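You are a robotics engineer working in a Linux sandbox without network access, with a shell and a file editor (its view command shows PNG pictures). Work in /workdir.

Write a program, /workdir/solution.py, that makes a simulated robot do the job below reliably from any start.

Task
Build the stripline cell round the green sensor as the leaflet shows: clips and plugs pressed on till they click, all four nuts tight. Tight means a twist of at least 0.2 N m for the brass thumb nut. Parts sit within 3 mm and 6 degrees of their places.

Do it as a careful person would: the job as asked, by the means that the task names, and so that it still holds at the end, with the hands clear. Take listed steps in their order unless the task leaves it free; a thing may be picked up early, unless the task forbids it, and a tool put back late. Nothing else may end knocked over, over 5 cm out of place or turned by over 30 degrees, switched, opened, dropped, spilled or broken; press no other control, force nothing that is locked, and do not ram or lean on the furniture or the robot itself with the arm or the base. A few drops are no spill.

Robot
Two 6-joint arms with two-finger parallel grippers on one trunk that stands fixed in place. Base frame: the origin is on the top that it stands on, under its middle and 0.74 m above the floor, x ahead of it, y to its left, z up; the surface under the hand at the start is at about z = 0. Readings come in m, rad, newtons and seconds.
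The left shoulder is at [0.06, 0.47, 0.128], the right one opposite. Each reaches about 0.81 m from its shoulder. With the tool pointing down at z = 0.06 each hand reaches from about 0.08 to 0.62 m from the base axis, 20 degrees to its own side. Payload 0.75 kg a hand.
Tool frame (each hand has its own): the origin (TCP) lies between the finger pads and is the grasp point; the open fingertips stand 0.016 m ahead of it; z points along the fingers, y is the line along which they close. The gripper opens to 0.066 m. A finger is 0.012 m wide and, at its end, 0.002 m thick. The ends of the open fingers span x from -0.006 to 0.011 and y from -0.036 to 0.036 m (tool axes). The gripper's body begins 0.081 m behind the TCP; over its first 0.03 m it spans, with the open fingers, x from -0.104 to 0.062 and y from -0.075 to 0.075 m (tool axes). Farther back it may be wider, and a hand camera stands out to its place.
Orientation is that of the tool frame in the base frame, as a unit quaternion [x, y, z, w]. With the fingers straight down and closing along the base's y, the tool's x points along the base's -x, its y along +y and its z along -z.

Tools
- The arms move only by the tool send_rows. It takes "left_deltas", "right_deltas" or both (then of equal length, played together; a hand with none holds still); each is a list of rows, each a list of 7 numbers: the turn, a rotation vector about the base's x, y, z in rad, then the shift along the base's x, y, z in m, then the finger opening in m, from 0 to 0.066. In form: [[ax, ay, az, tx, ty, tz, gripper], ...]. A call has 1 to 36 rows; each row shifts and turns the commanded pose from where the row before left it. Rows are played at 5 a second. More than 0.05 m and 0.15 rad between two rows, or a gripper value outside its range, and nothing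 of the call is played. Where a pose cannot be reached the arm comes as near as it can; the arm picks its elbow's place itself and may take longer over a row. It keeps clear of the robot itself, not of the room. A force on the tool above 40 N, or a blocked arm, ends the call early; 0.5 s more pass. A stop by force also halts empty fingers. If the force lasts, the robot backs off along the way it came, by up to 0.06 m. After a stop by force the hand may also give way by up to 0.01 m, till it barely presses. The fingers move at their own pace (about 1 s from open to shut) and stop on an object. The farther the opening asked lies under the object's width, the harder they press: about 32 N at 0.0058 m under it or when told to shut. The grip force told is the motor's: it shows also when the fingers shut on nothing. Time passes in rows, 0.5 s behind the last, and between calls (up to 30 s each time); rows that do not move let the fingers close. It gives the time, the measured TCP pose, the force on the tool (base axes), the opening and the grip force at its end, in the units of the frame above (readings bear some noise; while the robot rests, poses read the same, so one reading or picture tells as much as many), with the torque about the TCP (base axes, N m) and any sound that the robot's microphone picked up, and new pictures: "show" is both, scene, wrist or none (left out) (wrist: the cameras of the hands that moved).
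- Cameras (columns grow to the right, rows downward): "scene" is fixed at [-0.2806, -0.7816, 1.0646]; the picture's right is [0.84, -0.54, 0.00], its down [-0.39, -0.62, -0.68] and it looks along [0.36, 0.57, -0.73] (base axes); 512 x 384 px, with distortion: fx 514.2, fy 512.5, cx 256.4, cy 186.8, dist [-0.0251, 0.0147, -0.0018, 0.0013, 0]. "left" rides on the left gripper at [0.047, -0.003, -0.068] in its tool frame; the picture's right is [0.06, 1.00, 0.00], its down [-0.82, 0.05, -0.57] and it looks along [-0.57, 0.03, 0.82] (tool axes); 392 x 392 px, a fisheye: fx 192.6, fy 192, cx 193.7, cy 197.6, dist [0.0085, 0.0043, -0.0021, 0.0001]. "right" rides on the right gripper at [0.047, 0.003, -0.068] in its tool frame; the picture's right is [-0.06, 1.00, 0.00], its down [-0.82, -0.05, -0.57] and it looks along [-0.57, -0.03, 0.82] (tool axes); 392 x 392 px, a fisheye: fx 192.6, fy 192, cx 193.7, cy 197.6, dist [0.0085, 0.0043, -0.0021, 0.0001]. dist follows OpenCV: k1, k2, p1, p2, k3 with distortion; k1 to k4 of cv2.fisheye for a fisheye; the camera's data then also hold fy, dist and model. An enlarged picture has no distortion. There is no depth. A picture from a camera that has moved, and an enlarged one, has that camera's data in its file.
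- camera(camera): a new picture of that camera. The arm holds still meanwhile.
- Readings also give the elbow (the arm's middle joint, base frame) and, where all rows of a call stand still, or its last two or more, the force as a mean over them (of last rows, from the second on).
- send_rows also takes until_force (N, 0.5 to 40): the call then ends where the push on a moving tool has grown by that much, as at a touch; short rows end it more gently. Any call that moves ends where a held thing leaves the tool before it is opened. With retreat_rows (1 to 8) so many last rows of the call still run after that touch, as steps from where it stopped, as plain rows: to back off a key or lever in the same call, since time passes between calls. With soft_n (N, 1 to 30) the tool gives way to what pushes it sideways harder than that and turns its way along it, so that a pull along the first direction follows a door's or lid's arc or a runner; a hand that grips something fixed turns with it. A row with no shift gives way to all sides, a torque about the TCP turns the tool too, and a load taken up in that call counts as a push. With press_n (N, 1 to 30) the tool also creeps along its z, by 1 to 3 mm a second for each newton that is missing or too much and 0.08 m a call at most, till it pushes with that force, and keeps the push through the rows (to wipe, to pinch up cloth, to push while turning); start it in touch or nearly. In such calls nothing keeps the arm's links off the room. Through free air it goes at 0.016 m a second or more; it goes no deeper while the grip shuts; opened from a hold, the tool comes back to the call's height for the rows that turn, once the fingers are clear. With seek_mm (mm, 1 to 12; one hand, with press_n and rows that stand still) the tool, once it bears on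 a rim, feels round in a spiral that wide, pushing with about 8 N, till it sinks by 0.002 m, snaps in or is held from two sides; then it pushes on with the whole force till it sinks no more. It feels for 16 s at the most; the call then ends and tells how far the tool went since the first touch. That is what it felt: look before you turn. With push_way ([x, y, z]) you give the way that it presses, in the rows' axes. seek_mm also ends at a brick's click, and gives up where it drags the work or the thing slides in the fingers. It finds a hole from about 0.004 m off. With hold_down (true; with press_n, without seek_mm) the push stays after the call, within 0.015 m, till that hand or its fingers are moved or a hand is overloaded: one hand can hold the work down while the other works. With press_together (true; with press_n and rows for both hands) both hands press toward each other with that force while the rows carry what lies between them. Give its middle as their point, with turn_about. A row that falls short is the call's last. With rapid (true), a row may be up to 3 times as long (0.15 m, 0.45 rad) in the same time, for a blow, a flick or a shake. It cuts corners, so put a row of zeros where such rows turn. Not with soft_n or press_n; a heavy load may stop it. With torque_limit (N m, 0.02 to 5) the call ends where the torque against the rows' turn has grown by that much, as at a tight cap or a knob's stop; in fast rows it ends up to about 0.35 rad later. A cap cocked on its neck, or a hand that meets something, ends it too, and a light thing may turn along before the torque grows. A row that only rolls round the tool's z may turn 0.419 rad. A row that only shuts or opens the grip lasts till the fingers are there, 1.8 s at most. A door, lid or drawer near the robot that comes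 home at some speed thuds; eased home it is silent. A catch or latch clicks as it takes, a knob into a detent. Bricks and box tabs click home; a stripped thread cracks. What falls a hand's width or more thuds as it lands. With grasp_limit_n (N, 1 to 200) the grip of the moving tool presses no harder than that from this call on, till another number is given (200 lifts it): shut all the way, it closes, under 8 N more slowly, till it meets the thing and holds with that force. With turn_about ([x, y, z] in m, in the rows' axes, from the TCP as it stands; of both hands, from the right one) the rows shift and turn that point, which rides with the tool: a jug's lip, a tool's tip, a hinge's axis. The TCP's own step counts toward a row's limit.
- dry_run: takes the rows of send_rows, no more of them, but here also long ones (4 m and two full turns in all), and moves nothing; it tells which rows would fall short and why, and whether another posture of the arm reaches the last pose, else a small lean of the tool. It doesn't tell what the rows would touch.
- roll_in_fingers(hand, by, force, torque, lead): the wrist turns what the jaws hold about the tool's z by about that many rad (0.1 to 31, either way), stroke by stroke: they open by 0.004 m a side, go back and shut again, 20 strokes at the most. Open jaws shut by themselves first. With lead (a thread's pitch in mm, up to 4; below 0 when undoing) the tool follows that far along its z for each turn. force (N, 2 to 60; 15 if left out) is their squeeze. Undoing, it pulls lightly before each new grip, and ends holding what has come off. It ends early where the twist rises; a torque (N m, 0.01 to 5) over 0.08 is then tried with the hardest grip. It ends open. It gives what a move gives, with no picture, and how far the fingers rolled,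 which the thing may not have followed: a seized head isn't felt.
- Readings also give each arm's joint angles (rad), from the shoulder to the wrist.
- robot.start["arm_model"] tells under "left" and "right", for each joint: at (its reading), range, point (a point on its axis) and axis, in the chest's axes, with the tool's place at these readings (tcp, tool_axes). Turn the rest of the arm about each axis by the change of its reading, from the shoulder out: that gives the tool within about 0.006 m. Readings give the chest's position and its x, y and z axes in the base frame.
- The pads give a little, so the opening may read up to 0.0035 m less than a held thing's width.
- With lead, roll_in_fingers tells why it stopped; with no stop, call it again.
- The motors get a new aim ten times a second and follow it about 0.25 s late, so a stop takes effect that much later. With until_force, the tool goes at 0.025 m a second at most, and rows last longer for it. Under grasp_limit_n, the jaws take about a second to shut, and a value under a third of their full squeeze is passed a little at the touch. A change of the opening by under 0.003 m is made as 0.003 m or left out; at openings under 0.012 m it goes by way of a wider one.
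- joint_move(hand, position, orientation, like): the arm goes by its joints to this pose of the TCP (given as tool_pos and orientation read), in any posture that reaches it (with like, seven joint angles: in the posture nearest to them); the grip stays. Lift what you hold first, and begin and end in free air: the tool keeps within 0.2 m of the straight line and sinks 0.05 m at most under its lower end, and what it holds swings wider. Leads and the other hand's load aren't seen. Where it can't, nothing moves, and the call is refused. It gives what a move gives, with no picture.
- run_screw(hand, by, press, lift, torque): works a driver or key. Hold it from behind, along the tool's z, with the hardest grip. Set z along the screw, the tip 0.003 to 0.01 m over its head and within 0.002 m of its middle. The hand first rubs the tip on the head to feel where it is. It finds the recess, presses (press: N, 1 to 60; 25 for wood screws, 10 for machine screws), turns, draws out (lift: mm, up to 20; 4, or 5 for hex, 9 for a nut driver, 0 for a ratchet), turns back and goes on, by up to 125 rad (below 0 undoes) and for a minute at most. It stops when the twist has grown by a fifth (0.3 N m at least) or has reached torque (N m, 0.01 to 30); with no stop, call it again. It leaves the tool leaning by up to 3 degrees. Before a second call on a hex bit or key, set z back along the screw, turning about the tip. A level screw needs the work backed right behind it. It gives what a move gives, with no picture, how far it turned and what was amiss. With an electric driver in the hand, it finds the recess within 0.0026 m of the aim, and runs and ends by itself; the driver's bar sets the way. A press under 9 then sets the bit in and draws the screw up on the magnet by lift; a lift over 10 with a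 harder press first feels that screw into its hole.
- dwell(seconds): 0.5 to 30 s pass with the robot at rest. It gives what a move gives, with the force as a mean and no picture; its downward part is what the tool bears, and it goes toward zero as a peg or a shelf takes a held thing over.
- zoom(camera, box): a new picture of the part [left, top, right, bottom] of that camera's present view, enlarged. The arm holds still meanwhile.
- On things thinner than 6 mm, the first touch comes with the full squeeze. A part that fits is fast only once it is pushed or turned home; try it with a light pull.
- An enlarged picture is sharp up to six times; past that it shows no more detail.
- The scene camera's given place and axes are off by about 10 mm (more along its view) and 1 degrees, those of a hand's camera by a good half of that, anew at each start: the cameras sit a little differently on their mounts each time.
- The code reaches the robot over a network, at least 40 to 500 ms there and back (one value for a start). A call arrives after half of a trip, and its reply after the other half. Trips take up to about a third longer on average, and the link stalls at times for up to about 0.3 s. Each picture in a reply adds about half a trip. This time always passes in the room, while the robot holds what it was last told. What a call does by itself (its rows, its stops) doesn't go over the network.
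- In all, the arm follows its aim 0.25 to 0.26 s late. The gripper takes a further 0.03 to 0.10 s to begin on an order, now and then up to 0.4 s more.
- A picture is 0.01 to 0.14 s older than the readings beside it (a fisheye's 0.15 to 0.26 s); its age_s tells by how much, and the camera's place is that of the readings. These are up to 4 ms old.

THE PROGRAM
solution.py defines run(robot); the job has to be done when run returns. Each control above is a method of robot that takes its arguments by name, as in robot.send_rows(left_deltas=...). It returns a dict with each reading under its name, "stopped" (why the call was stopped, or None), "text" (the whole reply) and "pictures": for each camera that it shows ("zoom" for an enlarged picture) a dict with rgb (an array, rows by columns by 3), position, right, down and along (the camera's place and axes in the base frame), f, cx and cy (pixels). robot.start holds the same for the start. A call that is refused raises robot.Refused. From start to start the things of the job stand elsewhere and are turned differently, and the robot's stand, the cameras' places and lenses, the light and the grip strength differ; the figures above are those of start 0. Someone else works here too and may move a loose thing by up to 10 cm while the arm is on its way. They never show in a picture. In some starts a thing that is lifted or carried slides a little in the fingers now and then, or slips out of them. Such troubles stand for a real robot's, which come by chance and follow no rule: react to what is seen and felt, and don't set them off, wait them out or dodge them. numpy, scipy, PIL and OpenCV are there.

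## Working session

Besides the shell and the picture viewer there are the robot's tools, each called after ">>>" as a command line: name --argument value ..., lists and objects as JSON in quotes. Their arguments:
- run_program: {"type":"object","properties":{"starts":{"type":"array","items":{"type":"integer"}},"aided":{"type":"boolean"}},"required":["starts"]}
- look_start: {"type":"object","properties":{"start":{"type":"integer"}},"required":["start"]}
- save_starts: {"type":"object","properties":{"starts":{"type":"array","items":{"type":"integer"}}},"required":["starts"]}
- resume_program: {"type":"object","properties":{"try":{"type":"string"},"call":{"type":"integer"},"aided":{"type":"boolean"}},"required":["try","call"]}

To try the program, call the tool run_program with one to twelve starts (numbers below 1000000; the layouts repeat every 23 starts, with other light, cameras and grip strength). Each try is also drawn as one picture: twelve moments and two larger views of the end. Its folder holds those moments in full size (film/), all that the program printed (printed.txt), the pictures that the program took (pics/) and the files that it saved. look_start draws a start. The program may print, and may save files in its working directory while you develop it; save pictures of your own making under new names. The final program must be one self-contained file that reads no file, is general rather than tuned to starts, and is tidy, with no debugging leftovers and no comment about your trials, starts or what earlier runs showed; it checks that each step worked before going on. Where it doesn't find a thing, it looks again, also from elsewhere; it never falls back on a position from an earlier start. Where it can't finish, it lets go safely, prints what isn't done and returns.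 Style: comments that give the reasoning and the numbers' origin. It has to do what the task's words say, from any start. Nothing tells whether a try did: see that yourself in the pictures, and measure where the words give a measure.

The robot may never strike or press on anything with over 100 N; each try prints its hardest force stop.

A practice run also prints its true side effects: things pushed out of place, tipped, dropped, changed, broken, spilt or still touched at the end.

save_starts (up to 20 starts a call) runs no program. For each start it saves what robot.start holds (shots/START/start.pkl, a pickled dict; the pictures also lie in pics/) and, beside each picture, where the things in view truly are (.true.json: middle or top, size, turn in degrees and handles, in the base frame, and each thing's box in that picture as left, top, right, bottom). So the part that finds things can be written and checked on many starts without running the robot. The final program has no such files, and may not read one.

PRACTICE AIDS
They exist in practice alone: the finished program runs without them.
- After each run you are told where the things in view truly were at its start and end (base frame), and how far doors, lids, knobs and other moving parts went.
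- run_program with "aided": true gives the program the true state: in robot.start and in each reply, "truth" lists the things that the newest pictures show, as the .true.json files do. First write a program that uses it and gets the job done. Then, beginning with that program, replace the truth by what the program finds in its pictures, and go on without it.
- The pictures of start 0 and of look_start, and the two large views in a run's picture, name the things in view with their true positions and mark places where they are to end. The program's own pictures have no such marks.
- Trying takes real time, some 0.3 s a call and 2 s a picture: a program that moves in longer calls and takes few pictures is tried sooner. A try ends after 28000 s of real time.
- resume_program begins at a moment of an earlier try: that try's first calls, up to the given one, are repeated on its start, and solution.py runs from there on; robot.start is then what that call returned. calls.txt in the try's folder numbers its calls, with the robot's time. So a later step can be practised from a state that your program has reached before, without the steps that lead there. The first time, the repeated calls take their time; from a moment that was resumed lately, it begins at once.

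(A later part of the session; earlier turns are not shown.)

```bash
cd /workdir && cat src/60_arm.py src/65_calib.py src/70_find.py
```

```text
# ---------------------------------------------------------------------------------------------
# Moving an arm and looking with it

OPEN = 0.066
CHEST = np.array([0, 0, 0.128])


class Trouble(Exception):
    """A step went wrong in a way that a new look and a new try may put right."""


def pointing(yaw, lean=np.zeros(3)):
    """Tool axes with the fingers down, turned about the vertical, then by the rotation vector `lean`."""
    return turn(lean) @ about(Z, yaw) @ about(Y, np.pi)


class Arm:
    # Friction lets each joint rest this far to either side of its command (measured by small reversals).
    PLAY = np.array([4, 12, 7, 2, 1.5, 4]) * 0.001
    STIFFNESS = np.array([43, 265, 227, 78, 37, 10])    # N m for each rad between a joint and its command

    def __init__(self, robot, side):
        self.robot, self.side = robot, side
        self.sign = 1 if side == "left" else -1
        self.chain = Chain(robot.start["arm_model"][side], CHEST)
        self.bent = Bent(self.chain)
        self.trim = frame()                              # what the last look found the model to be off by, here
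        self.lag = np.zeros(6)                           # command minus joint angle
        self.grip = OPEN
        self.held = None                                 # the part in the fingers, with its pose in the tool frame
        self.clicks = 0
        self.note(robot.start)
        first = Picture(robot.start["pictures"][side])
        self.told_mount = inverse(self.chain.pose(self.q)) @ told_pose(robot.start["pictures"][side])
        self.mount = fit_mount(first, self.told_mount, self.width)
        hue = first.hue[first.shows(first.grid)]         # most of what is both blue and lit is the bench top
        self.table_hue = np.median(hue[(hue[:, 1] - hue[:, 0] > 0.25) & (hue[:, 2] > 3.9)], 0)

    def note(self, reply):
        def read(name):
            return reply[f"{self.side}_{name}"]
        tool = frame(Rotation.from_quat(read("orientation")).as_matrix(), read("tool_pos"))
        self.q = self.chain.refine(np.array(read("joint angles"))[JOINTS], 0.0005, tool)      # read to 1 mrad
        self.width, self.force = read("gripper_width"), np.array(read("wrist_force"))
        self.clicks += bool(re.search("heard:.*(snap|click)", reply["text"]))
        return reply

    @property
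    def pose(self):
        return self.trim @ self.bent.pose(self.q)

    def solve(self, T):
        return self.bent.solve(inverse(self.trim) @ T)

    def room(self, q):
        """How far a posture is from what the arm can't or mustn't do (rad; below 0: beyond)."""
        room = self.chain.room(q)
        if self.side == "left":
            # A shelf stands just beside this arm's foot. When the upper arm, 0.3 m long and 0.04 m thick,
            # leans back, it has to stay over that foot.
            outward = (0.02 - 0.3 * np.sin(q[..., 1])) * np.sin(q[..., 0])
            room = np.minimum(room, (0.065 - outward) / 0.1)
        return room

    def link_points(self, q):
        """Points along the middle of the forearm and the wrist."""
        elbow, wrist, tool = self.chain.links(q)
        palm = tool[..., :3, 3] - 0.14 * tool[..., :3, 2]
        return np.stack([elbow + s * (wrist - elbow) for s in np.linspace(0, 1, 9)] + [(wrist + palm) / 2, palm], -2)

    def send(self, rows, **options):
        rows = [[*map(float, np.r_[row[3:], row[:3]]), float(self.grip)] for row in rows]
        return self.note(self.robot.send_rows(**{f"{self.side}_deltas": rows}, **options))

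    def command(self, joints, rest, touching):
        """Move the command through these joint angles, a row for each, and let `rest` more rows pass.

        In free air, a joint that ends farther than its play from the command only shows an error of the model.
        When `touching` something, that distance is pressure, and the next move has to give it back.
        """
        poses, rows = self.chain.pose(np.vstack([self.q + self.lag, joints])), []
        for row in list(gap(poses[1:], poses[:-1])) + [np.zeros(6)] * rest:
            pieces = int(max(norm(row[:3]) / 0.048, norm(row[3:]) / 0.145)) + 1
            rows += [row / pieces] * pieces
        for i in range(0, len(rows), 36):
            stopped = self.send(rows[i:i + 36])["stopped"]
            if stopped:                                  # the robot then takes its measured pose for the command
                self.lag = np.zeros(6)
                raise Trouble(f"the {self.side} arm stopped: {stopped}")
        self.lag = joints[-1] - self.q if touching else np.clip(joints[-1] - self.q, -self.PLAY, self.PLAY)

    def follow(self, path, rest=1, touching=False):
        """Pass through these joint angles, and take up the play of each joint that turns back."""
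        lag, ahead, commands = np.clip(self.lag, -self.PLAY, self.PLAY), self.q, []
        for q in path:
            moves = np.abs(q - ahead) > 0.0006           # about the readings' own error
            lag = np.where(moves, self.PLAY * np.sign(q - ahead), lag)
            ahead = np.where(moves, q, ahead)
            commands.append(q + lag)
        self.command(np.array(commands), rest, touching)

    def bear(self, force):
        """Push straight down with this force (N) on what the tool touches; with none, just ease off.

        A command that merely lies deeper would also push sideways, by a fifth of the force or more. So each
        joint is set off by just what its own share of the load takes.
        """
        _, J = derivative(lambda q: self.chain.pose(q)[:3, 3], self.q)
        load = -force * J[2] / self.STIFFNESS
        goal = self.q + load + np.clip(load, -self.PLAY, self.PLAY)
        self.command(np.linspace(self.q + self.lag, goal, 3 + int(force / 6))[1:], 2 if force else 0, True)

    def line(self, T, step=0.02, touching=False):
        """Go straight to T, by `step` a row; gives how far the tool ends above T."""
        start = self.pose
        way = gap(T, start)
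        n = int(np.ceil(max(norm(way[:3]) / step, norm(way[3:]) / 0.1, 1)))
        self.follow(self.solve(nudged(start, np.outer(np.arange(1, n + 1) / n, way))), 1, touching)
        return self.pose[2, 3] - T[2, 3]

    def reach(self, T, aside, upright, step=0.01):
        """Go to T, and correct till the tool is this near to it. Any move scatters by about 0.8 mm each way."""
        for _ in range(3):
            if abs(self.line(T, step)) < upright and norm((T - self.pose)[:2, 3]) < aside:
                break

    def set_grip(self, opening):
        self.grip = opening
        self.send([np.zeros(6)])

    def joint_path(self, corners):
        """Joint angles along straight stretches between the corners, in rows of 35 mm and 0.11 rad at most."""
        path = []
        for a, b in zip(corners, corners[1:]):
            fine = np.linspace(a, b, 9)
            poses = self.chain.pose(fine)
            steps = gap(poses[1:], poses[:-1])
            n = 8 * max(norm(steps[:, :3], axis=1).max() / 0.035, norm(steps[:, 3:], axis=1).max() / 0.11)
            path += list(np.linspace(a, b, int(n) + 2)[1:])

    def view(self, data):
        """The joints creep a little after a move; the camera's place tells where they have got to."""
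        q = self.chain.refine(self.q, 0.01, told_pose(data) @ inverse(self.told_mount))
        self.q, self.lag = q, self.lag + self.q - q
        return View(data, self)

    def look(self):
        return self.view(self.robot.camera(camera=self.side)["pictures"][self.side])

    def zoom(self, view, points):
        """An enlarged picture of the region round these points."""
        uv = view.project(points)
        middle = (uv.min(0) + uv.max(0)) / 2
        half = np.clip(0.5 * np.ptp(uv, axis=0).max() + 4, 33, 120)   # more than six times shows nothing new
        middle = np.clip(middle, half, view.size - half)
        region = [int(round(v)) for v in np.r_[middle - half, middle + half]]
        return self.view(self.robot.zoom(camera=self.side, box=region)["pictures"]["zoom"])

    def gaze(self, target, distance, R):
        """The tool pose with axes R that has the target well in view, above the fingers in the picture."""
        eye = target - distance * (R @ unit([-0.15, 0, 1]))
        return frame(R, eye - R @ self.mount[:3, 3])


# ---------------------------------------------------------------------------------------------
# Calibration: the camera against the fingers, and the arm against the base plate

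# Edges of a finger that always stand against the bench (mm, tool axes, y from the pad): its tip, the back
# of its pad and its outer front. Each has the number of samples and the side on which the finger lies.
FINGER_EDGES = [((4.9, 0, 16), (0.5, 0, 16), 5, 1), ((-3.2, 0.5, 10.7), (-25.5, 6.7, -50), 20, 1),
                ((8.8, 2.3, 14.5), (16.6, 19.8, -25), 16, -1)]


def fit_mount(picture, told, width):
    """The camera's true pose in the tool frame, from where the open fingers lie in its picture."""
    points, along, sides = [], [], []
    for s in (1, -1):
        for a, b, n, side in FINGER_EDGES:
            points += list((np.linspace(a, b, n) * MM + Y * width / 2) * [1, s, 1])
            along += [unit(np.subtract(b, a)) * [1, s, 1]] * n
            sides += [s * side] * n
    points, along, sides = np.array(points), np.array(along), np.array(sides)
    grey = picture.soft.mean(2)

    def outline(step):
        into = inverse(nudged(told, step))
        uv = picture.pixel(apply(into, points))
        tangent = unit(picture.pixel(apply(into, points + 1e-4 * along)) - uv)
        return uv, tangent[:, ::-1] * [-1, 1] * sides[:, None]

    def profiles(step, offsets):
        uv, normal = outline(step)
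        return picture.sample(grey, uv[:, None] + offsets[:, None] * normal[:, None])

    # The mount may be 11 mm off, many pixels, so it is first sought on a grid.
    grid = np.mgrid[-12:12.1:1.5, -9:9.1:1.5, -15:15.1:3].reshape(3, -1).T * MM
    step = max((np.r_[shift, 0, 0, 0] for shift in grid),
               key=lambda s: np.clip(np.diff(profiles(s, np.array([-2.5, 2.5]))), -2, 2).sum())
    prior = certainty([5 * MM] * 3, [0.005] * 3)
    for reach in (8, 6, 4, 3, 2, 2):
        offsets = np.arange(-reach - 2, reach + 2.1, 0.5)
        levels = profiles(step, offsets)
        rise = np.gradient(levels, axis=1)
        best = 4 + (rise[:, 4:-4] * (levels[:, :-8] < 9)).argmax(1)   # 9: the root of a black finger's level
        before, peak, after = (rise[np.arange(len(best)), best + k] for k in (-1, 0, 1))
        found = offsets[best] + 0.25 * np.clip((before - after) / np.minimum(before - 2 * peak + after, -1e-9), -2, 2)
        uv, normal = outline(step)
        _, J = derivative(lambda s: np.sum(outline(s)[0] * normal, 1), step)
        weight = ((peak > 0.15) & picture.shows(uv, 5)) / (1 + (found / (0.2 * reach)) ** 2) / 0.5
        step = step + np.linalg.solve(prior + J.T @ (J * weight[:, None]), J.T @ (weight * found) - prior @ step)
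    return nudged(told, step)


def fit_camera(views, targets, others, sigmas, reach):
    """Move views taken from one place to where the targets' edges fit; gives the information on it and their trust."""
    prior, guess = certainty([sigmas[0]] * 3, [sigmas[1]] * 3), views[0].camera
    finest = max(view.f[0] for view in views)
    for spreads in narrowing(reach):
        traces = [Trace(view, targets, others, 2 * spreads[0] * view.f[0] / finest + 1) for view in views]
        step, info, trust = solve_edges(traces, [-trace.jacobian(views[0].eye) for trace in traces], prior,
                                        gap(views[0].camera, guess), spreads)
        for view in views:
            view.tool = nudged(view.camera, step) @ inverse(view.mount)
    return info - prior, trust.sum() / (len(trust) + 10)


def rings(view, colour):
    """Pixels of what may be the ring round a jack: spots of its colour with grey plate on all sides."""
    seen = ~view.covered([])
    count, labels, stats, _ = cv2.connectedComponentsWithStats(np.uint8(seen & (view.odds[..., MATERIALS.index(colour)] > 0.5)))
    spots = []
    for i in np.flatnonzero((stats[:, cv2.CC_STAT_AREA] > 20) & (stats[:, cv2.CC_STAT_AREA] < 3000)):
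        blob = np.uint8(labels == i)
        around = seen & (cv2.dilate(blob, np.ones((9, 9))) > cv2.dilate(blob, np.ones((5, 5))))
        if around.any() and view.odds[around, GREY].mean() > 0.5:
            spots.append(stats[i, :2] + (stats[i, 2:4] - 1) / 2)
    return spots


def sight_plate(view, plate):
    """The camera's pose as seen from the plate, with its information; None unless the plate fits well."""
    tools = [view.tool]
    for pair in itertools.product(rings(view, "red"), rings(view, "blue")):
        # The rings' known distance gives the camera's height, and their places its shift and turn.
        red, blue = view.on_level(np.array(pair), PLATE_TOP)
        scale = 2 * JACK_Y * MM / norm(blue - red)
        if 0.8 < scale < 1.25:
            seen = frame(about(Z, np.arctan2(red[0] - blue[0], blue[1] - red[1])),
                         view.eye + scale * ((red + blue) / 2 - view.eye))
            tools.append(plate.pose @ inverse(seen) @ view.tool)
    best, best_trust = None, 0.55
    for tool in tools[::-1]:
        trial = copy.copy(view)
        trial.tool = tool
        info, trust = fit_camera([trial], [plate], [], (0.02, 0.1), 8)
        if trust > best_trust:
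            best, best_trust = (trial.camera, info), trust
        if trust > 0.68:
            break
    return best


class Calibration:
    """All sightings of the plate so far, and the arms' errors and the plate's pose that explain them best."""
    SCATTER = np.diag(np.r_[[0.3 * MM] * 3, [0.0015] * 3] ** 2)      # what the arm model leaves unexplained

    def __init__(self, arms, plate):
        self.arms, self.plate, self.sightings = arms, plate, {arm: [] for arm in arms}

    def add(self, arm, q, camera, info):
        spread = np.linalg.inv(info + certainty([0.05] * 3, [0.3] * 3)) + self.SCATTER
        self.sightings[arm].append((q, inverse(self.plate.pose) @ camera, np.linalg.cholesky(np.linalg.inv(spread)).T))

    def solve(self, free_plate=False):
        n = len(Bent.SIGMAS)
        x = np.concatenate([self.plate.at[:2], [yaw_of(self.plate.pose)]] + [arm.bent.errors for arm in self.arms])
        prior = certainty([1.0 if free_plate else 1e-7] * 3, *[Bent.SIGMAS] * len(self.arms))
        mean = np.r_[x[:3], np.zeros(len(x) - 3)]
        for _ in range(4 if free_plate else 1):
            info, pull = prior.copy(), prior @ (mean - x)
            for k, arm in enumerate(self.arms):
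                if not self.sightings[arm]:
                    continue
                q, seen, whiten = map(np.array, zip(*self.sightings[arm]))

                def misses(v):
                    miss = gap(Bent(arm.chain, v[3:]).pose(q) @ arm.mount, flat(v[0], v[1], PLATE_TOP, v[2]) @ seen)
                    return (whiten @ miss[..., None])[..., 0]
                own = np.r_[0:3, 3 + k * n:3 + (k + 1) * n]
                miss, J = derivative(misses, x[own])
                # A view that is far off the others (over 4 sigma in all) counts for less.
                weight = 1 / np.maximum(1, norm(miss, axis=1) / 4) if not free_plate or _ > 1 else np.ones(len(miss))
                info[np.ix_(own, own)] += np.einsum("v,vij,vik->jk", weight, J, J)
                pull[own] -= np.einsum("v,vij,vi->j", weight, J, miss)
                arm.misses = norm(miss, axis=1)
            x = x + np.linalg.solve(info, pull)
        self.plate.pose = flat(x[0], x[1], PLATE_TOP, x[2])
        for k, arm in enumerate(self.arms):
            arm.bent = Bent(arm.chain, x[3 + k * n:3 + (k + 1) * n])


# ---------------------------------------------------------------------------------------------
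# Finding the parts

class Part(Body):
    def __init__(self, kind, pose):
        super().__init__(kind.solids, pose)
        self.kind, self.trust = kind, 0.0

    @property
    def bottom(self):
        return self.corners[:, 2].min()

    @property
    def rest(self):
        """The nearest of the ways in which it can lie."""
        return min(self.kind.rests, key=lambda R: abs(R[2, 2] - self.pose[2, 2]))

    def levelled(self):
        """The same, turned about its middle to lie just as it would on a level top."""
        R = swing(self.pose[:3, :3] @ self.rest[2], Z) @ self.pose[:3, :3]
        if self.kind.round and self.rest is LYING:
            R = about(Z, np.arctan2(self.pose[1, 2], self.pose[0, 2])) @ LYING
        elif self.kind.round:
            R = self.rest
        return self.moved(frame(R, self.middle - R @ self.own_middle))

    def set_on(self, point):
        """The same, with its middle over this point and its bottom at that height."""
        return self.moved(shifted(self.pose, np.r_[point[:2] - self.middle[:2], point[2] - self.bottom]))


def postures(kind, rests):
    """The part in each of these ways of lying, turned in steps of 15 degrees where that changes its look."""
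    for rest in rests:
        period = 15 if kind.round and rest is not LYING else 360 if INVERTED is kind.rests[-1] else 180
        for yaw in range(0, period, 15):
            yield Part(kind, frame(about(Z, yaw * DEG) @ rest))


def guesses(view, kind, rests, where, unknown, supports, floor):
    """Places in the mask `where` at which the picture has this kind's outline and colours: (score, part), best first."""
    window = max(3, int(0.5 * kind.width * view.f[0] / view.eye[2]))
    seeds = view.grid[where & (cv2.blur(view.odds[..., kind.colour] * ~unknown, (window, window)) > 0.4)]
    size = 12 * int(view.f[0] / 96)                      # within a tile of 7 degrees, a part looks much the same
    tiles, found = seeds // size, []
    for tile in np.unique(tiles, axis=0):
        pixels = seeds[(tiles == tile).all(1)]
        centre = pixels.mean(0)
        ray = view.sight(centre)
        (depth,), (ground,), _ = cast(supports, view.eye, ray[None])
        level = view.eye[2] + depth * ray[2] if np.isfinite(depth) else floor
        for part in postures(kind, rests):
            height = level + part.middle[2] - part.bottom
            part = part.set_on(np.r_[view.on_level(centre, height)[:2], level])
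            margin = max(1.5, 0.18 * np.ptp(part.own_corners[:, 0]) * view.scale(part.middle))
            tried = pixels[(pixels % max(1, int(min(margin, window) / 2)) == 0).all(1)]
            if len(tried):
                scores = slide(view, part, tried - centre, margin, unknown, ground)
                spot = view.on_level(tried[scores.argmax()], height)
                found.append((scores.max(), part.set_on(np.r_[spot[:2], level])))
    return sorted(found, key=lambda guess: -guess[0])


def witnesses(views, part, others):
    """Up to four views that show the part from near and from unlike sides."""
    chosen = []
    for view in sorted(views, key=lambda view: -view.scale(part.middle)):
        fresh = all(angle_between(view.eye - part.middle, other.eye - part.middle) > 10 * DEG for other in chosen)
        if fresh and len(chosen) < 4 and view.near(part.middle) and view.clear_of(others, part.corners).mean() > 0.45:
            chosen.append(view)
    return chosen


def colours_agree(views, part, others):
    colour, shown = np.transpose([colour_match(view, part, others) for view in views])
    return colour @ shown / (shown.sum() + 0.05)


def settle(views, part, others, reach):
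    """The resting part where it fits the views best; its `trust` tells how well edges and colours agree."""
    tilt = 1.5 * DEG if part.kind.round else 5 * DEG     # the large parts may lie half on something
    prior = certainty([max(reach, 3 * MM)] * 2, 4 * MM if len(views) > 1 else 2 * MM, tilt, tilt, 15 * DEG)
    part, _, trust = fit_body(views, part, others, prior, reach, part.levelled().pose)
    part.trust = trust * colours_agree(views, part, others)
    return part


def best_fit(views, leads, others):
    """Of the guesses at one spot, the way of lying that fits the views best."""
    fits = []
    for score, part in leads:
        fresh = all(part.pose[:3, 2] @ other.pose[:3, 2] < 0.8 for other in fits)
        if fresh and score > 0.75 * leads[0][0] and len(fits) < 5:
            fits.append(settle(views, part, others, 0.15 * np.ptp(part.own_corners[:, 0])))
    return max(fits, key=lambda part: part.trust + 0.02 * (part.rest is UPRIGHT), default=None)


def find_leaflet(views, plate):
    """The middle of the leaflet's lower edge, somewhere behind the plate; None unless its blank border shows."""
    along, across = np.linspace(0.03, 0.27, 9), np.linspace(-0.17, 0.17, 11)
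    inner = np.array([(0.004, y, 0) for y in across] + [(x, s * 0.206, 0) for x in along for s in SIGNS])
    outer = np.array([(-0.008, y, 0) for y in across] + [(x, s * 0.218, 0) for x in along for s in SIGNS])
    masks = [view.covered([plate]) for view in views]

    def scores(places):
        poses = np.array([flat(x, y, 0, yaw) @ LEAFLET_LEAN for x, y, yaw in places])
        total = 0
        for view, mask in zip(views, masks):
            a, b = view.project(apply(poses, inner)), view.project(apply(poses, outer))
            bright = view.at(view.hue, a)[..., 2] - view.table_hue[2] > 0.15
            total += (boundary(view, a, b, GREY) * bright * ~view.at(mask, a) * ~view.at(mask, b)).sum(1)
        return total
    place = np.r_[plate.at[:2] + [0.3, 0], yaw_of(plate.pose)]
    for xs, ys, yaws in ((0.12, 0, 10), (0, 0.12, 0), (0.012, 0.012, 4)):
        steps = [np.arange(-reach, reach + 1e-9, step) for reach, step in ((xs, 0.004), (ys, 0.004), (yaws * DEG, 2 * DEG))]
        places = place + np.array(list(itertools.product(*steps)))
        fits = scores(places)
        place = places[fits.argmax()]
    return flat(place[0], place[1], 0, place[2]) if fits.max() > len(inner) else None
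```

```bash
cd /workdir && cat src/75_bench.py src/80_plan.py
```

```text
# ---------------------------------------------------------------------------------------------
# What stands where

class Relief:
    """The height of everything over the bench, on a grid. Whatever clears it can also come straight down there."""
    CELL, CORNER, SHAPE = 2 * MM, np.array([-0.25, -0.65]), (560, 650)

    def __init__(self, heights, bodies):
        self.heights, self.widened = heights.astype(np.float32), {}
        eye = 1000 * Z                                   # so far up that its rays are as good as parallel
        for body in bodies:
            (i0, j0), (i1, j1) = (self.cells(bound(body.corners, 0)) for bound in (np.min, np.max))
            rays = unit(self.points(np.mgrid[i0:i1 + 1, j0:j1 + 1].transpose(1, 2, 0)) - eye)
            patch = self.heights[i0:i1 + 1, j0:j1 + 1]
            np.maximum(patch, eye[2] + cast([body], eye, rays)[0] * rays[..., 2], out=patch)

    @classmethod
    def cells(cls, points):
        return np.clip(np.rint((points[..., :2] - cls.CORNER) / cls.CELL), 0, np.subtract(cls.SHAPE, 1)).astype(int)

    @classmethod
    def points(cls, cells):
        return np.concatenate([cls.CORNER + cls.CELL * cells, np.zeros_like(cells[..., :1])], -1)

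    def top(self, points, margin=0.0):
        """The greatest height within `margin` of each point."""
        n = int(round(margin / self.CELL))
        if n not in self.widened:
            self.widened[n] = cv2.dilate(self.heights, cv2.getStructuringElement(cv2.MORPH_ELLIPSE, (2 * n + 1,) * 2))
        i, j = np.moveaxis(self.cells(points), -1, 0)
        return self.widened[n][i, j]

    def clears(self, points, aside, above):
        return (points[..., 2] > self.top(points, aside) + above).all(-1)


class Bench:
    """The plate, the parts that are known, and the trays and rests that they lie on and between."""
    # Trays and rests are of wood and 12 mm high at most; nothing else that is no part is as high as 28 mm.
    WOOD_HEIGHT, OTHER_HEIGHT = 12 * MM, 28 * MM

    def __init__(self, plate):
        self.plate, self.easel, self.pegs = plate, [], []
        self.loose, self.built = [], []
        self.floor = np.full(np.array(Relief.SHAPE) // 2, np.inf)
        self.cached = None
        self.tried = []

    def set_easel(self, foot):
        self.easel, self.cached = [Body(EASEL, foot), Body(WALL, foot)], None

    def bodies(self, but=()):
        every = [self.plate] + STAND + self.easel + self.pegs + self.built + self.loose
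        return [body for body in every if body not in but]

    def supports(self):
        """The tops that a part could have fallen on."""
        return [self.plate] + [part for part in self.built + self.loose if part.kind.large]

    def missing(self, kind):
        return len(kind.seats) - sum(part.kind is kind for part in self.loose + self.built)

    def open_seats(self, kind):
        return [seat for seat in kind.seats
                if not any(part.kind is kind and norm(part.at - (self.plate.pose @ seat)[:3, 3]) < 0.02 for part in self.built)]

    def replace(self, old, new):
        self.loose = [part for part in self.loose if part is not old] + ([new] if new else [])

    def map_floor(self, view):
        """Where any view shows the bench top, nothing stands on it; where it shows wood, nothing high does."""
        points = Relief.points(2 * np.indices(self.floor.shape).transpose(1, 2, 0) + 0.5)
        near = view.near(points)
        uv = view.project(points[near])
        odds = view.at(view.odds, uv)
        height = np.where(odds[:, TABLE] > 0.5, 0, np.where(odds[:, WOOD] > 0.3, self.WOOD_HEIGHT, self.OTHER_HEIGHT))
        hidden = view.at(ndimage.binary_dilation(self.mask(view)), uv) | ~view.shows(uv)
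        self.floor[near] = np.minimum(self.floor[near], np.where(hidden, np.inf, height))
        self.cached = None

    def relief(self, but=()):
        if self.cached is None:
            # Thin lines are only shadows and blur. What was never seen is taken to be like the nearest that was.
            unseen = np.isinf(self.floor)
            floor = np.where(unseen, 0, self.floor)
            floor = np.maximum(ndimage.grey_opening(floor, 4), ndimage.grey_opening(np.minimum(floor, self.WOOD_HEIGHT), 2))
            floor = floor[tuple(ndimage.distance_transform_edt(unseen, return_distances=False, return_indices=True))]
            self.cached = Relief(np.kron(floor, np.ones((2, 2))), [self.plate] + STAND + self.easel).heights
        return Relief(self.cached, [body for body in self.pegs + self.built + self.loose if body not in but])

    def mask(self, view, but=()):
        known = self.bodies(but)
        if view.masked[0] != known:
            view.masked = known, view.covered(known, 1)
        return view.masked[1]

    def leads(self, views, kind, rests, supports):
        """Guesses at a part of this kind, each from one of the views that are nearest to its place."""
        def distance(view, spots):
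            uv = view.project(spots)
            return np.where(view.shows(uv, 20) & ~view.at(self.mask(view, supports), uv), norm(spots - view.eye, axis=-1), 1)
        found = []
        for view in views:
            spots = view.on_level(view.grid[::8, ::8] + 3.5, 0.02)
            nearest = np.min([distance(other, spots) for other in views], 0)
            near = view.near(spots) & (norm(spots - view.eye, axis=-1) < 1.15 * nearest)
            near &= np.abs(spots[..., 1]) < 0.52         # the bench ends at 0.57
            unknown = self.mask(view, supports)
            where = np.kron(near, np.ones((8, 8), bool)) & ~unknown
            found += guesses(view, kind, rests, where, unknown, supports, self.WOOD_HEIGHT / (1 if kind.large else 3))
        return sorted((lead for lead in found if lead[0] > 0.3), key=lambda lead: -lead[0])

    def search(self, views, kind, rests, supports=()):
        """Find what is missing of this kind: guessed from one view, and borne out by the others."""
        leads, doubtful = self.leads(views, kind, rests, supports) if self.missing(kind) else [], []
        for _ in range(40):
            if not leads or not self.missing(kind):
                break
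            guess, others = leads[0][1], self.bodies()
            here = [lead for lead in leads if norm(lead[1].middle[:2] - guess.middle[:2]) < 0.6 * guess.radius]
            leads = [lead for lead in leads if lead not in here]
            shown = witnesses(views, guess, others)
            if shown and self.possible(guess, shown[0]) and colours_agree(shown, guess, others) > 0.4:
                part = best_fit(shown, here, others)
                self.tried.append((part, here[0][0], len(shown)))
                if self.possible(part, shown[0]):
                    (self.loose if part.trust > 0.55 and len(shown) > 1 else doubtful).append(part)
        for part in sorted(doubtful, key=lambda part: -part.trust):
            if part.trust > 0.3 and self.missing(kind) and not self.taken(part):
                self.loose.append(part)

    def possible(self, part, view):
        """Whether the part could be there: on the bench and not beyond its edge, where no known part stands."""
        ring = view.project(apply(flat(*part.middle[:2]), SPINS[:, :3, 0] * (part.radius + 0.02)))
        ground = view.at(view.odds, ring[view.shows(ring) & ~view.at(self.mask(view), ring)])[:, [TABLE, WOOD]]
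        return ground.sum() >= 0.5 * len(ground) - 1 and not self.taken(part)

    def taken(self, part):
        """Whether a known part already stands there."""
        return any(norm(part.middle - other.middle) < 0.4 * (part.kind.width + other.kind.width)
                   for other in self.loose + self.built)


# ---------------------------------------------------------------------------------------------
# Choosing grips and ways

PAD = np.array([3, 0, 11]) * MM                          # where the pads, which toe in, bear on a part
SPINS = frame(about(Z, np.arange(24) * 15 * DEG))
HALF_TURNS = SPINS[::12]
STEEPEST = 56 * DEG                                      # farther from upright, the hand's cameras meet the bench


def lean_of(T):
    return np.arccos(np.clip(-T[..., 2, 2], -1, 1))


def grip_on(kind, tilt):
    """The tool's pose in the part's frame: closing across it, and tilted about that line from above its top."""
    across = about(Z, 0 if kind.round else np.pi / 2)
    pad = PAD * [kind is not NUT, 1, 1]                  # a nut is turned about the tool's own axis
    return frame(across @ about(Y, np.pi + tilt), Z * kind.hold) @ frame(p=-pad)


def opening_for(kind):
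    return kind.width + 10 * MM


def pose_costs(arm, poses, relief, opening, rise):
    """How awkward each tool pose is, coming down from `rise` above it (inf: it can't be done)."""
    q = arm.bent.solve(np.stack([poses, shifted(poses, Z * rise)]))
    room = arm.room(q).min(0)
    costs = np.full(len(poses), np.inf)
    chosen = np.flatnonzero((room > 0) & (lean_of(poses) < STEEPEST))
    chosen = chosen[relief.clears(arm.link_points(q[0, chosen]), 0.05, 0.04)]
    slim, bulky = (apply(poses[chosen], points) for points in hand_points(opening))
    for aside, penalty in ((2, 2.0), (4, 0.8), (8, 0.25), (14, 0)):
        clear = relief.clears(slim, aside * MM, 1 * MM) & relief.clears(bulky, (aside + 6) * MM, (4 + aside) * MM)
        chosen, slim, bulky = chosen[clear], slim[clear], bulky[clear]
        costs[chosen] = penalty
    return costs + 1.5 * lean_of(poses) ** 2 + 1.5 * np.maximum(0.25 - room, 0) + 0.1 * np.abs(q[0] - arm.q).max(1)


class Plan:
    """An arm takes the part, spun about its own axis by `spin`, with the tool at `grip`, and brings it to `goal`."""

    def __init__(self, cost, arm, part, spin, grip, goal):
        self.cost, self.arm, self.part, self.spin, self.grip, self.goal = cost, arm, part, spin, grip, goal

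    @property
    def start(self):
        return (self.part.levelled() if self.part.kind.round else self.part).pose @ self.spin

    @property
    def pick(self):
        return self.start @ self.grip


def cheapest(plans):
    return min(filter(None, plans), key=lambda plan: plan.cost, default=None)


def ways_to_take(arms, part, relief):
    """For each arm and tilt of the grip, the best way to take the part, as plans without a goal."""
    kind, ways = part.kind, []
    pose = (part.levelled() if kind.round else part).pose
    spins = SPINS if kind.round and part.rest is not LYING else HALF_TURNS
    for tilt in (np.arange(-140, 141, 10) if kind.round else np.arange(-30, 31, 10)) * DEG:
        poses = pose @ spins @ grip_on(kind, tilt)
        if lean_of(poses).min() > STEEPEST:
            continue
        if kind is not STRIP:                            # only the strip, on its rest, can be reached round
            lowest = apply(poses, FINGER[0][:3])[..., 2].min(1)
            poses = shifted(poses, np.outer(np.maximum(part.bottom + 2.2 * MM - lowest, 0), Z))
        for arm in arms:
            costs = pose_costs(arm, poses, relief, opening_for(kind), 0.05)
            best = costs.argmin()
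            if np.isfinite(costs[best]):
                ways.append(Plan(costs[best], arm, part, spins[best], inverse(pose @ spins[best]) @ poses[best], None))
    return sorted(ways, key=lambda way: way.cost)


def best_plan(ways, goals, relief, rise):
    """The best of these ways that also brings the part to one of the goals, or None."""
    best = None
    for way in ways:
        if best and way.cost > best.cost:
            break
        costs = way.cost + pose_costs(way.arm, goals @ way.grip, relief, opening_for(way.part.kind), rise)
        if costs.min() < (best.cost if best else np.inf):
            best = Plan(costs.min(), way.arm, way.part, way.spin, way.grip, goals[costs.argmin()])
    return best


def route(arm, goal, relief, load):
    """Joint angles that lead to the tool pose `goal`: straight up, across and straight down. None if there are none."""
    points = np.vstack([*hand_points(max(arm.grip, arm.width)), load])
    points = points[np.unique(points // 0.008, axis=0, return_index=True)[1]]

    tightest = min(-0.1, arm.room(arm.q) - 0.02)

    def clear(q, margin):
        return (arm.room(q) > tightest) & relief.clears(apply(arm.bent.pose(q), points), margin, margin) \
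            & relief.clears(arm.link_points(q), 0.04 + margin, 0.03 + margin)

    def ladder(T):
        q = arm.solve(shifted(T, np.outer(np.arange(12) * 0.02, Z)))
        return q[:1 + np.cumprod(arm.room(q[1:]) > 0).sum()]

    def detours(a, b):
        yield []
        middle = (a + b) / 2
        for radius, height in ((0.35, 0.2), (0.45, 0.2), (0.3, 0.26), (0.22, 0.18)):
            spot = arm.chain.shoulder * [1, 1, 0] + about(Z, middle[0] * arm.chain.senses[0]) @ [radius, 0, height]
            yield [np.r_[arm.solve(frame(pointing(0), spot))[:5], middle[5]]]

    up, down = ladder(arm.pose), ladder(goal)
    for margin in (0.024, 0.014, 0.008):
        free_up, free_down = (np.flatnonzero(clear(steps, margin)) for steps in (up, down))
        paths = []
        for higher in range(0, 9, 2) if len(free_up) and len(free_down) else ():
            i, j = (free[min(higher, len(free) - 1)] for free in (free_up, free_down))
            paths += [(i, j, arm.joint_path([up[i], *via, down[j]])) for via in detours(up[i], down[j])]
        for i, j, across in sorted(paths, key=lambda path: path[0] + path[1] + len(path[2])):
            if clear(np.linspace(np.vstack([up[i], across[:-1]]), across, 3)[1:].reshape(-1, 6), margin).all():
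                # The arm cuts corners, so it waits a row at each.
                return np.vstack([up[1:i + 1], up[i:i + 1][:i], across, down[:j + 1][::-1][:j and None]])
    return None
```

```bash
cd /workdir && cat src/85_job.py src/87_skills.py; cat dev/head.py dev/spies.py dev/m1.py dev/mk.py dev/ed.py
```

```text
# ---------------------------------------------------------------------------------------------
# The job

class Worker:
    """Both arms at the bench: getting about and looking."""

    def __init__(self, robot):
        self.robot = robot
        self.arms = [Arm(robot, side) for side in ("left", "right")]
        self.plate = Body(PLATE, flat(0.25, 0, PLATE_TOP))      # straight ahead, until it has been seen
        self.calibration = Calibration(self.arms, self.plate)
        self.bench = Bench(self.plate)
        self.parked = set()

    def travel(self, arm, goal, but=(), rest=1):
        """Bring the tool to `goal` through free air, with the other arm out of the way."""
        for other in self.arms:
            if other is not arm:
                self.park(other)
        self.parked.discard(arm)
        self.go(arm, goal, but, rest)

    def go(self, arm, goal, but=(), rest=1):
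        load = apply(arm.held.pose, arm.held.kind.points) if arm.held else np.zeros((0, 3))
        arm.trim = frame()
        path = route(arm, goal, self.bench.relief(but), load)
        if path is None:
            raise Trouble(f"no free way for the {arm.side} arm")
        arm.follow(path, rest)

    def park(self, arm):
        if arm not in self.parked:
            self.go(arm, frame(pointing(0), [0.38, arm.sign * 0.44, 0.24]), rest=0)
            self.parked.add(arm)

    def look_from(self, arm, tool):
        """A view from this tool pose, or None if the arm can't get there."""
        if arm.room(arm.solve(tool)) < 0:
            return None
        self.travel(arm, tool)
        return arm.look()

    def calibrate(self, arm):
        """Learn the arm's errors, and the plate's place, from views of the plate in five unlike postures."""
        def sight(spot, distance, yaw, lean):
            axes = pointing(arm.sign * yaw * DEG, np.array([arm.sign * lean[0], lean[1], 0]) * DEG)
            view = self.look_from(arm, arm.gaze(apply(self.plate.pose, spot * [1, arm.sign, 1]), distance, axes))
            found = view and sight_plate(view, self.plate)
            if found:
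                views.append((view, inverse(self.plate.pose) @ found[0] @ inverse(view.mount)))
                self.calibration.add(arm, view.q, *found)
                self.calibration.solve(free_plate=True)
                self.bench.set_easel(self.plate.pose @ flat(0.29, 0, -PLATE_TOP))
            return found
        views = []
        if not any(sight(np.array([x, y, 0]), 0.28, 0, (0, 0)) for y in (0.03, 0.1, -0.04) for x in (0, -0.08, 0.08)):
            raise Trouble("the base plate is nowhere to be seen")
        for y, yaw, lean in ((0.02, -50, (-20, 0)), (0.03, 60, (-10, 15)), (0.05, 0, (-10, -25)), (0.05, -110, (0, 0))):
            sight(np.array([0, y, 0]), 0.22, yaw, lean)
        return views

    def get_bearings(self):
        """Find the plate and the easel; gives the views that this took."""
        views = []
        for view, tool in [pair for arm in self.arms[::-1] for pair in self.calibrate(arm)]:
            view.tool = self.plate.pose @ tool
            views.append(view)
        foot = find_leaflet(views, self.plate)
        if foot is None:
            raise Trouble("the easel is not to be seen, so it could not be kept clear of")
        self.bench.set_easel(foot)
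        return views

    def survey(self):
        """Views of the whole bench, from near the easel to behind the arms' feet."""
        front, views = self.bench.easel[0].at[0], []
        for arm in sorted(self.arms, key=lambda arm: arm in self.parked):
            for x, y, z, lean in ((0.2, 0.1, 0.21, 25), (0.15, 0.2, 0.2, 20), (0.3, 0.3, 0.22, 0),
                                  (front - 0.15, 0.12, 0.21, -5), (front - 0.11, 0.3, 0.2, 0)):
                views.append(self.look_from(arm, frame(pointing(0, Y * lean * DEG), [x, arm.sign * y, z])))
        return [view for view in views if view]

    def take_stock(self, views):
        """Find in these views what is still missing, and map what else lies on the bench."""
        # Large parts first, as their edges look like small ones. Grey ones are taken to stand until none is left.
        for kind in (ROOF, STRIP, HOLDER, SENSOR, BLUE_PLUG, RED_PLUG, NUT, PILLAR, INSULATOR, CLIP):
            self.bench.search(views, kind, kind.rests[:1] if kind.colour == GREY else kind.rests)
        for view in views:
            self.bench.map_floor(view)


class Fitter(Worker):
    """Taking parts up and putting them on."""

    def direct_plan(self, part, relief, ways):
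        """The best way to bring the part straight to a seat that is still open, or None."""
        kind, plans = part.kind, []
        for seat in self.bench.open_seats(kind):
            goals = self.plate.pose @ seat @ (SPINS if kind.round else HALF_TURNS)
            plans.append(best_plan(ways, goals, relief, kind.entry + 0.03))
        return cheapest(plans)

    def plan(self, part):
        relief = self.bench.relief([part])
        return self.direct_plan(part, relief, ways_to_take(self.arms, part, relief))

    def examine(self, arm, part):
        """The loose part as it lies now, from close above it; None if it isn't there."""
        kind, others = part.kind, self.bench.bodies([part])
        view = arm.look()
        if kind.large:
            seen = settle([view], part, others, 6 * MM)
        else:
            view = arm.zoom(view, part.middle + (1.2 * part.radius + 6 * MM) * AROUND)
            near = norm(view.grid - view.project(part.middle), axis=-1) < (0.4 * part.radius + 6 * MM) * view.scale(part.middle)
            leads = guesses(view, kind, kind.rests, near, view.covered([]), [], part.bottom)
            fits = [settle([view], part, others, 4 * MM), best_fit([view], leads, others)]
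            seen = max(filter(None, fits), key=lambda fit: fit.trust + 0.03 * (fit is fits[0]))
        return seen if seen.trust > 0.35 else None

    def approach(self, plan, replan):
        """Hover over the part till a close look bears the plan out; gives the plan as it then stands."""
        for _ in range(4):
            arm, hover = plan.arm, shifted(plan.pick, Z * 0.045)
            arm.grip = opening_for(plan.part.kind)
            self.travel(arm, hover)
            seen = self.examine(arm, plan.part)
            self.bench.replace(plan.part, seen)
            if not seen:
                raise Trouble(f"the {plan.part.kind.name} is no longer where it was")
            before, plan = plan, replan(seen)
            if not plan:
                raise Trouble(f"the {seen.kind.name} lies where it can't be taken")
            change = gap(plan.pick, before.pick)
            if plan.arm is arm and norm(change[:3]) < 15 * MM and norm(change[3:]) < 25 * DEG:
                return plan
        raise Trouble(f"the {seen.kind.name} looks different from each side")

    def grip(self, arm, part, pick):
        """Come down round the part and shut the fingers on it."""
        if norm(gap(pick, arm.pose)[[0, 1, 3, 4, 5]] * [1, 1, 0.05, 0.05, 0.05]) > 4 * MM:
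            arm.line(shifted(pick, Z * 0.04))
        # The arm is soft: if a finger lands on the part, 12 mm more of the way press with only some 12 N.
        landing = part.corners[:, 2].max() - apply(pick, FINGER[0])[:, 2].min()
        if landing > 15 * MM and arm.line(shifted(pick, Z * (landing - 12 * MM)), 0.012, True) > 9 * MM:
            raise Trouble(f"a finger landed on the {part.kind.name}")
        arm.reach(pick, 1.6 * MM, 1.5 * MM)
        arm.set_grip(0)
        if abs(arm.width + 1.3 * MM - part.kind.width) > 3.5 * MM:      # the pads give by about 1.3 mm
            raise Trouble(f"the fingers did not get the {part.kind.name}")

    def take(self, plan):
        arm, part = plan.arm, plan.part
        self.grip(arm, part, plan.pick)
        # The pads centre the part and square it to themselves; only within their plane does it stay as it was.
        planned = inverse(plan.grip)
        arm.held = part.moved(nudged(planned, gap(inverse(arm.pose) @ plan.start, planned) * [1, 0, 1, 0, 1, 0]))
        self.bench.replace(part, None)
        if part.kind is PILLAR and part.rest is UPRIGHT:
            self.bench.pegs.append(Body(PEG, flat(*part.at)))
        arm.line(shifted(arm.pose, Z * 0.04), 0.01)

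    def check_hold(self, arm, view):
        """Measure how the part sits in the fingers."""
        held = arm.held.moved(view.tool @ arm.held.pose)
        views = [view] if held.kind.large else [arm.zoom(view, held.middle + 1.1 * held.radius * AROUND)]
        axes, fits = np.kron(np.eye(2), view.tool[:3, :3]), []
        for shift, tilt, reach in ((1, 1, 2), (4, 10, 8)):      # as it was gripped, or after a slide (mm, degrees, mm)
            prior = certainty(np.array([shift, 0.4, shift]) * MM, np.array([0.5, tilt, 0.5]) * DEG)
            fit, _, trust = fit_body(views, held, [], axes @ prior @ axes.T, reach * MM)
            fit.trust = trust * colours_agree(views, fit, [])
            fits.append(fit)
        self.fits = fits
        held = fits[bool(fits[1].trust > fits[0].trust + 0.05)]
        arm.held = held.moved(inverse(view.tool) @ held.pose)

    def take_aim(self, arm, view, spot):
        """Trim the arm's model so that it agrees with the plate as seen from here."""
        views = [view, arm.zoom(view, spot + 0.025 * AROUND)]
        held = [arm.held.moved(view.tool @ arm.held.pose)] if arm.held else []
        _, trust = fit_camera(views, [self.plate], held + self.bench.built, (3 * MM, 0.01), 12)
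        arm.trim = view.tool @ inverse(arm.bent.pose(view.q))
        return trust

    def insert(self, arm, goal):
        """Bring the held part over its pin, stud or socket and down onto its seat."""
        kind = arm.held.kind

        def above(height, aside=np.zeros(2)):
            return shifted(goal, np.r_[aside, height]) @ inverse(arm.held.pose)

        def offset():
            return (arm.pose @ arm.held.pose - goal)[:3, 3]

        # The chamfers catch a part that comes within about 1.2 mm. Where a light tap finds it blocked, the true
        # place is not that near, and the next tap goes to where it then most likely is.
        places = np.mgrid[-16:17, -16:17].transpose(1, 2, 0) * 0.25 * MM
        odds = (1 + np.square(places / MM).sum(-1) / 3) ** -3
        self.travel(arm, above(kind.entry + 0.03))
        for attempt in range(12):
            if attempt % 3 == 0:
                if attempt:
                    arm.line(above(kind.entry + 0.03))
                view = arm.look()
                self.check_hold(arm, view)
                self.take_aim(arm, view, goal[:3, 3] + Z * kind.entry)
            aim = places.reshape(-1, 2)[ndimage.gaussian_filter(odds, 3).argmax()]
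            arm.reach(above(kind.entry + 5 * MM, aim), 1.5 * MM, 3.5 * MM)
            arm.line(above(kind.entry - 6 * MM, aim), 4 * MM, True)
            if kind.entry + 2.5 * MM > offset()[2] > kind.entry - 3 * MM:
                arm.bear(7)
            if offset()[2] < kind.entry - 3 * MM:
                break
            odds *= 1 - 0.8 * np.exp(-np.square((places - offset()[:2]) / (1.2 * MM)).sum(-1))
        else:
            raise Trouble(f"the {kind.name} does not go on")
        if kind.entry > 0.02:
            arm.line(above(7 * MM, offset()[:2]), 0.01, True)
        if kind.entry > 6 * MM:
            arm.line(above(-1 * MM, offset()[:2]), 4 * MM, True)
        return offset()[2]

    def let_go(self, arm, opening):
        arm.bear(0)
        arm.held = None
        arm.set_grip(opening)
        arm.line(shifted(arm.pose, Z * 0.04))

    def hand_for(self, poses, opening, but=()):
        """The arm, and the one of these tool poses, that suit each other best."""
        relief = self.bench.relief(but)
        costs = np.array([pose_costs(arm, poses, relief, opening, 0.04) for arm in self.arms])
        if np.isinf(costs.min()):
            raise Trouble("neither hand can get there")
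        side, best = np.unravel_index(costs.argmin(), costs.shape)
        return self.arms[side], poses[best]

    def press_home(self, part):
        """Press on the part's top with the shut fingertips; in a grip it would slide from about 22 N on."""
        top = np.r_[part.at[:2], part.corners[:, 2].max()]
        tips = frame(p=-FINGER[0][:2].mean(0))
        poses = np.concatenate([frame(p=top) @ SPINS @ frame(pointing(0, Y * lean * DEG)) @ tips for lean in (0, -10, 10)])
        arm, pose = self.hand_for(poses, 0, [part])
        arm.grip, before = 0, arm.clicks
        self.travel(arm, shifted(pose, Z * 0.035))
        self.take_aim(arm, arm.look(), top)
        arm.reach(shifted(pose, Z * 6 * MM), 1.5 * MM, 3 * MM)
        arm.line(shifted(pose, Z * -2 * MM), 4 * MM, True)
        for force in (18, 30):                           # push fits take up to 25 N; the robot stops at 40 N
            if arm.clicks == before:
                arm.bear(force)
        arm.bear(0)
        arm.line(shifted(arm.pose, Z * 0.03))
        return arm.clicks > before

# ---- dev harness
import pickle, time, sys, traceback, os, json, glob
np.set_printoptions(precision=2,suppress=True,linewidth=170)
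LOG=[]; BASE=[0]; T0=time.time()
KIND={k.name:k for k in STEPS+[HOLDER]}
NAMES={'green sensor':SENSOR,'white insulator':INSULATOR,'copper strip':STRIP,'contact clip':CLIP,'pillar':PILLAR,'cell roof':ROOF,'brass thumb nut':NUT,'blue attenuator':BLUE_PLUG,'red load':RED_PLUG}
def _pack(r):
    r=dict(r)
    if r.get('pictures'):
        r['pictures']={c:{**p,'rgb':cv2.imencode('.png',p['rgb'],[cv2.IMWRITE_PNG_COMPRESSION,1])[1]} for c,p in r['pictures'].items()}
    return r
class Rec:
    def __init__(s,robot):
        s.r=robot; s.start=robot.start; s.Refused=robot.Refused; LOG.append(('start',{},_pack(robot.start))); s.last=robot.start
    def __getattr__(s,n):
        def f(**k):
            t=time.time()
            try: r=getattr(s.r,n)(**k)
            except s.Refused as e:
                LOG.append((n,k,{'refused':str(e)})); raise
            r['wall']=time.time()-t; LOG.append((n,k,_pack(r)))
            if 't' in r: s.last=r
            return r
        return f
def save_log(): pickle.dump(LOG,open('log.pkl','wb'))
def ncall(): return BASE[0]+len(LOG)-1
def say(*a):
    print(f'[{ncall()}]',*[np.round(x,2) if isinstance(x,(float,np.floating,np.ndarray)) else x for x in a])
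def mmdeg(g): return np.r_[g[:3]/MM,g[3:]/DEG]
class _P(pickle.Pickler):
    def persistent_id(s,o):
        if isinstance(o,Rec): return ('robot',)
        if isinstance(o,Kind): return ('kind',o.name)
        if isinstance(o,type) and o.__name__ in globals() and globals()[o.__name__] is o and o.__module__==Rec.__module__: return ('class',o.__name__)
    def reducer_override(s,o):
        if type(o).__module__==Rec.__module__ and not isinstance(o,type) and hasattr(o,'__dict__') and not callable(o): return (object.__new__,(type(o),),o.__dict__)
        return NotImplemented
def checkpoint(W,name):
    c=W.bench.cached; W.bench.cached=None
    with open(f'cp_{name}.pkl','wb') as f: _P(f).dump((ncall(),W))
    W.bench.cached=c; say('checkpoint',name,'t',W.robot.last.get('t'),'wall',round(time.time()-T0))
def restore(R,path):
    class U(pickle.Unpickler):
        def persistent_load(s,p): return R if p[0]=='robot' else KIND[p[1]] if p[0]=='kind' else globals()[p[1]]
    BASE[0],W=U(open(path,'rb')).load(); return W
def truth_parts(s):
    T={}
    for f in glob.glob(f'/workdir/shots/{s}/pics/*.true.json'):
        for t in json.load(open(f))['things']: T[(t['name'],tuple(t['centre']))]=t
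    return list(T.values())
def spy(cls,name,after):
    old=getattr(cls,name)
    def new(s,*a,**k):
        r=old(s,*a,**k); after(r,s,*a,**k); return r
    setattr(cls,name,new)
def tell(r):
    t=r['text'].split('\n'); return ' | '.join(x for x in t if not x.startswith(('left','right','chest','t:')))[:400]
spy(Arm,'send',lambda r,a,*x,**k:tell(r) and say('   ',tell(r)))
spy(Fitter,'examine',lambda r,W,a,p:say('  seen',p.kind.name,a.side[0],*((mmdeg(gap(r.pose,p.pose))[:3],r.trust,'L' if r.rest is LYING else 'I' if r.rest is INVERTED else 'U',r.bottom/MM) if r else ['NONE'])))
_ch=Fitter.check_hold
def ch(W,a,v):
    h=a.held.pose; _ch(W,a,v); say('  held',mmdeg(gap(a.held.pose,h)).round(1),[round(float(f.trust),2) for f in W.fits],mmdeg(gap(inverse(v.tool)@W.fits[1].pose,h)).round(1)[[0,2,4]],'w',a.width/MM)
Fitter.check_hold=ch
spy(Fitter,'take_aim',lambda r,W,a,*x:say('  trim',mmdeg(gap(a.pose,a.bent.pose(a.q))).round(1),r))
GOAL=[None]
_ins=Fitter.insert
def ins(W,a,goal):
    GOAL[0]=goal
    try: return _ins(W,a,goal)
    finally: GOAL[0]=None
Fitter.insert=ins
spy(Arm,'line',lambda r,a,T,step=0,touching=False:touching and GOAL[0] is not None and say('    at',mmdeg(gap(a.pose@a.held.pose,GOAL[0])).round(1),a.force))
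_bear=Arm.bear
def bear(a,f):
    p=a.pose; _bear(a,f)
    if f: say('    bear',f,mmdeg(gap(a.pose,p)).round(1)[:3],a.force)
Arm.bear=bear
def run(robot):
    R=Rec(robot)
    try:
        W=Fitter(R); V=W.get_bearings()+W.survey(); W.take_stock(V); W.bench.tried=[]
        say([(k.name,W.bench.missing(k)) for k in STEPS if W.bench.missing(k)])
        for n,kind in list(enumerate((SENSOR,INSULATOR,INSULATOR,STRIP,CLIP,CLIP,PILLAR,PILLAR,PILLAR,PILLAR,ROOF,BLUE_PLUG,RED_PLUG,NUT))):
            checkpoint(W,n)
            plan=cheapest(W.plan(p) for p in W.bench.loose if p.kind is kind)
            if not plan: say('no plan',kind.name); continue
            plan=W.approach(plan,W.plan); a=plan.arm
            say(kind.name,a.side,plan.cost,lean_of(plan.pick)/DEG,lean_of(plan.goal@plan.grip)/DEG)
            W.take(plan); c=a.clicks; W.insert(a,plan.goal); p=a.held.moved(plan.goal); W.bench.built.append(p); W.let_go(a,opening_for(kind))
            v=a.look(); a.zoom(v,p.middle+0.03*AROUND)
            if kind in(CLIP,BLUE_PLUG,RED_PLUG) and a.clicks==c: say('click',W.press_home(p))
        checkpoint(W,'b')
    finally: save_log()
import glob,sys
src=''.join(open(f).read() for f in sorted(glob.glob('/workdir/src/*.py')))
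if len(sys.argv)>1:
    src+=open('/workdir/dev/head.py').read()+''.join(open(f'/workdir/dev/{n}.py').read() for n in sys.argv[1:])
open('/workdir/solution.py','w').write(src); compile(src,'s','exec'); print(len(src.splitlines()),'lines')
def sub(f,a,b):
    f='/workdir/'+f; s=open(f).read(); assert s.count(a)==1,(f,a,s.count(a)); open(f,'w').write(s.replace(a,b,1))
def cut(f,a,b,new):
    """replace from a up to (not including) b; b=None: to the end"""
    f='/workdir/'+f; s=open(f).read(); i=s.index(a); j=len(s) if b is None else s.index(b,i); open(f,'w').write(s[:i]+new+s[j:])
```

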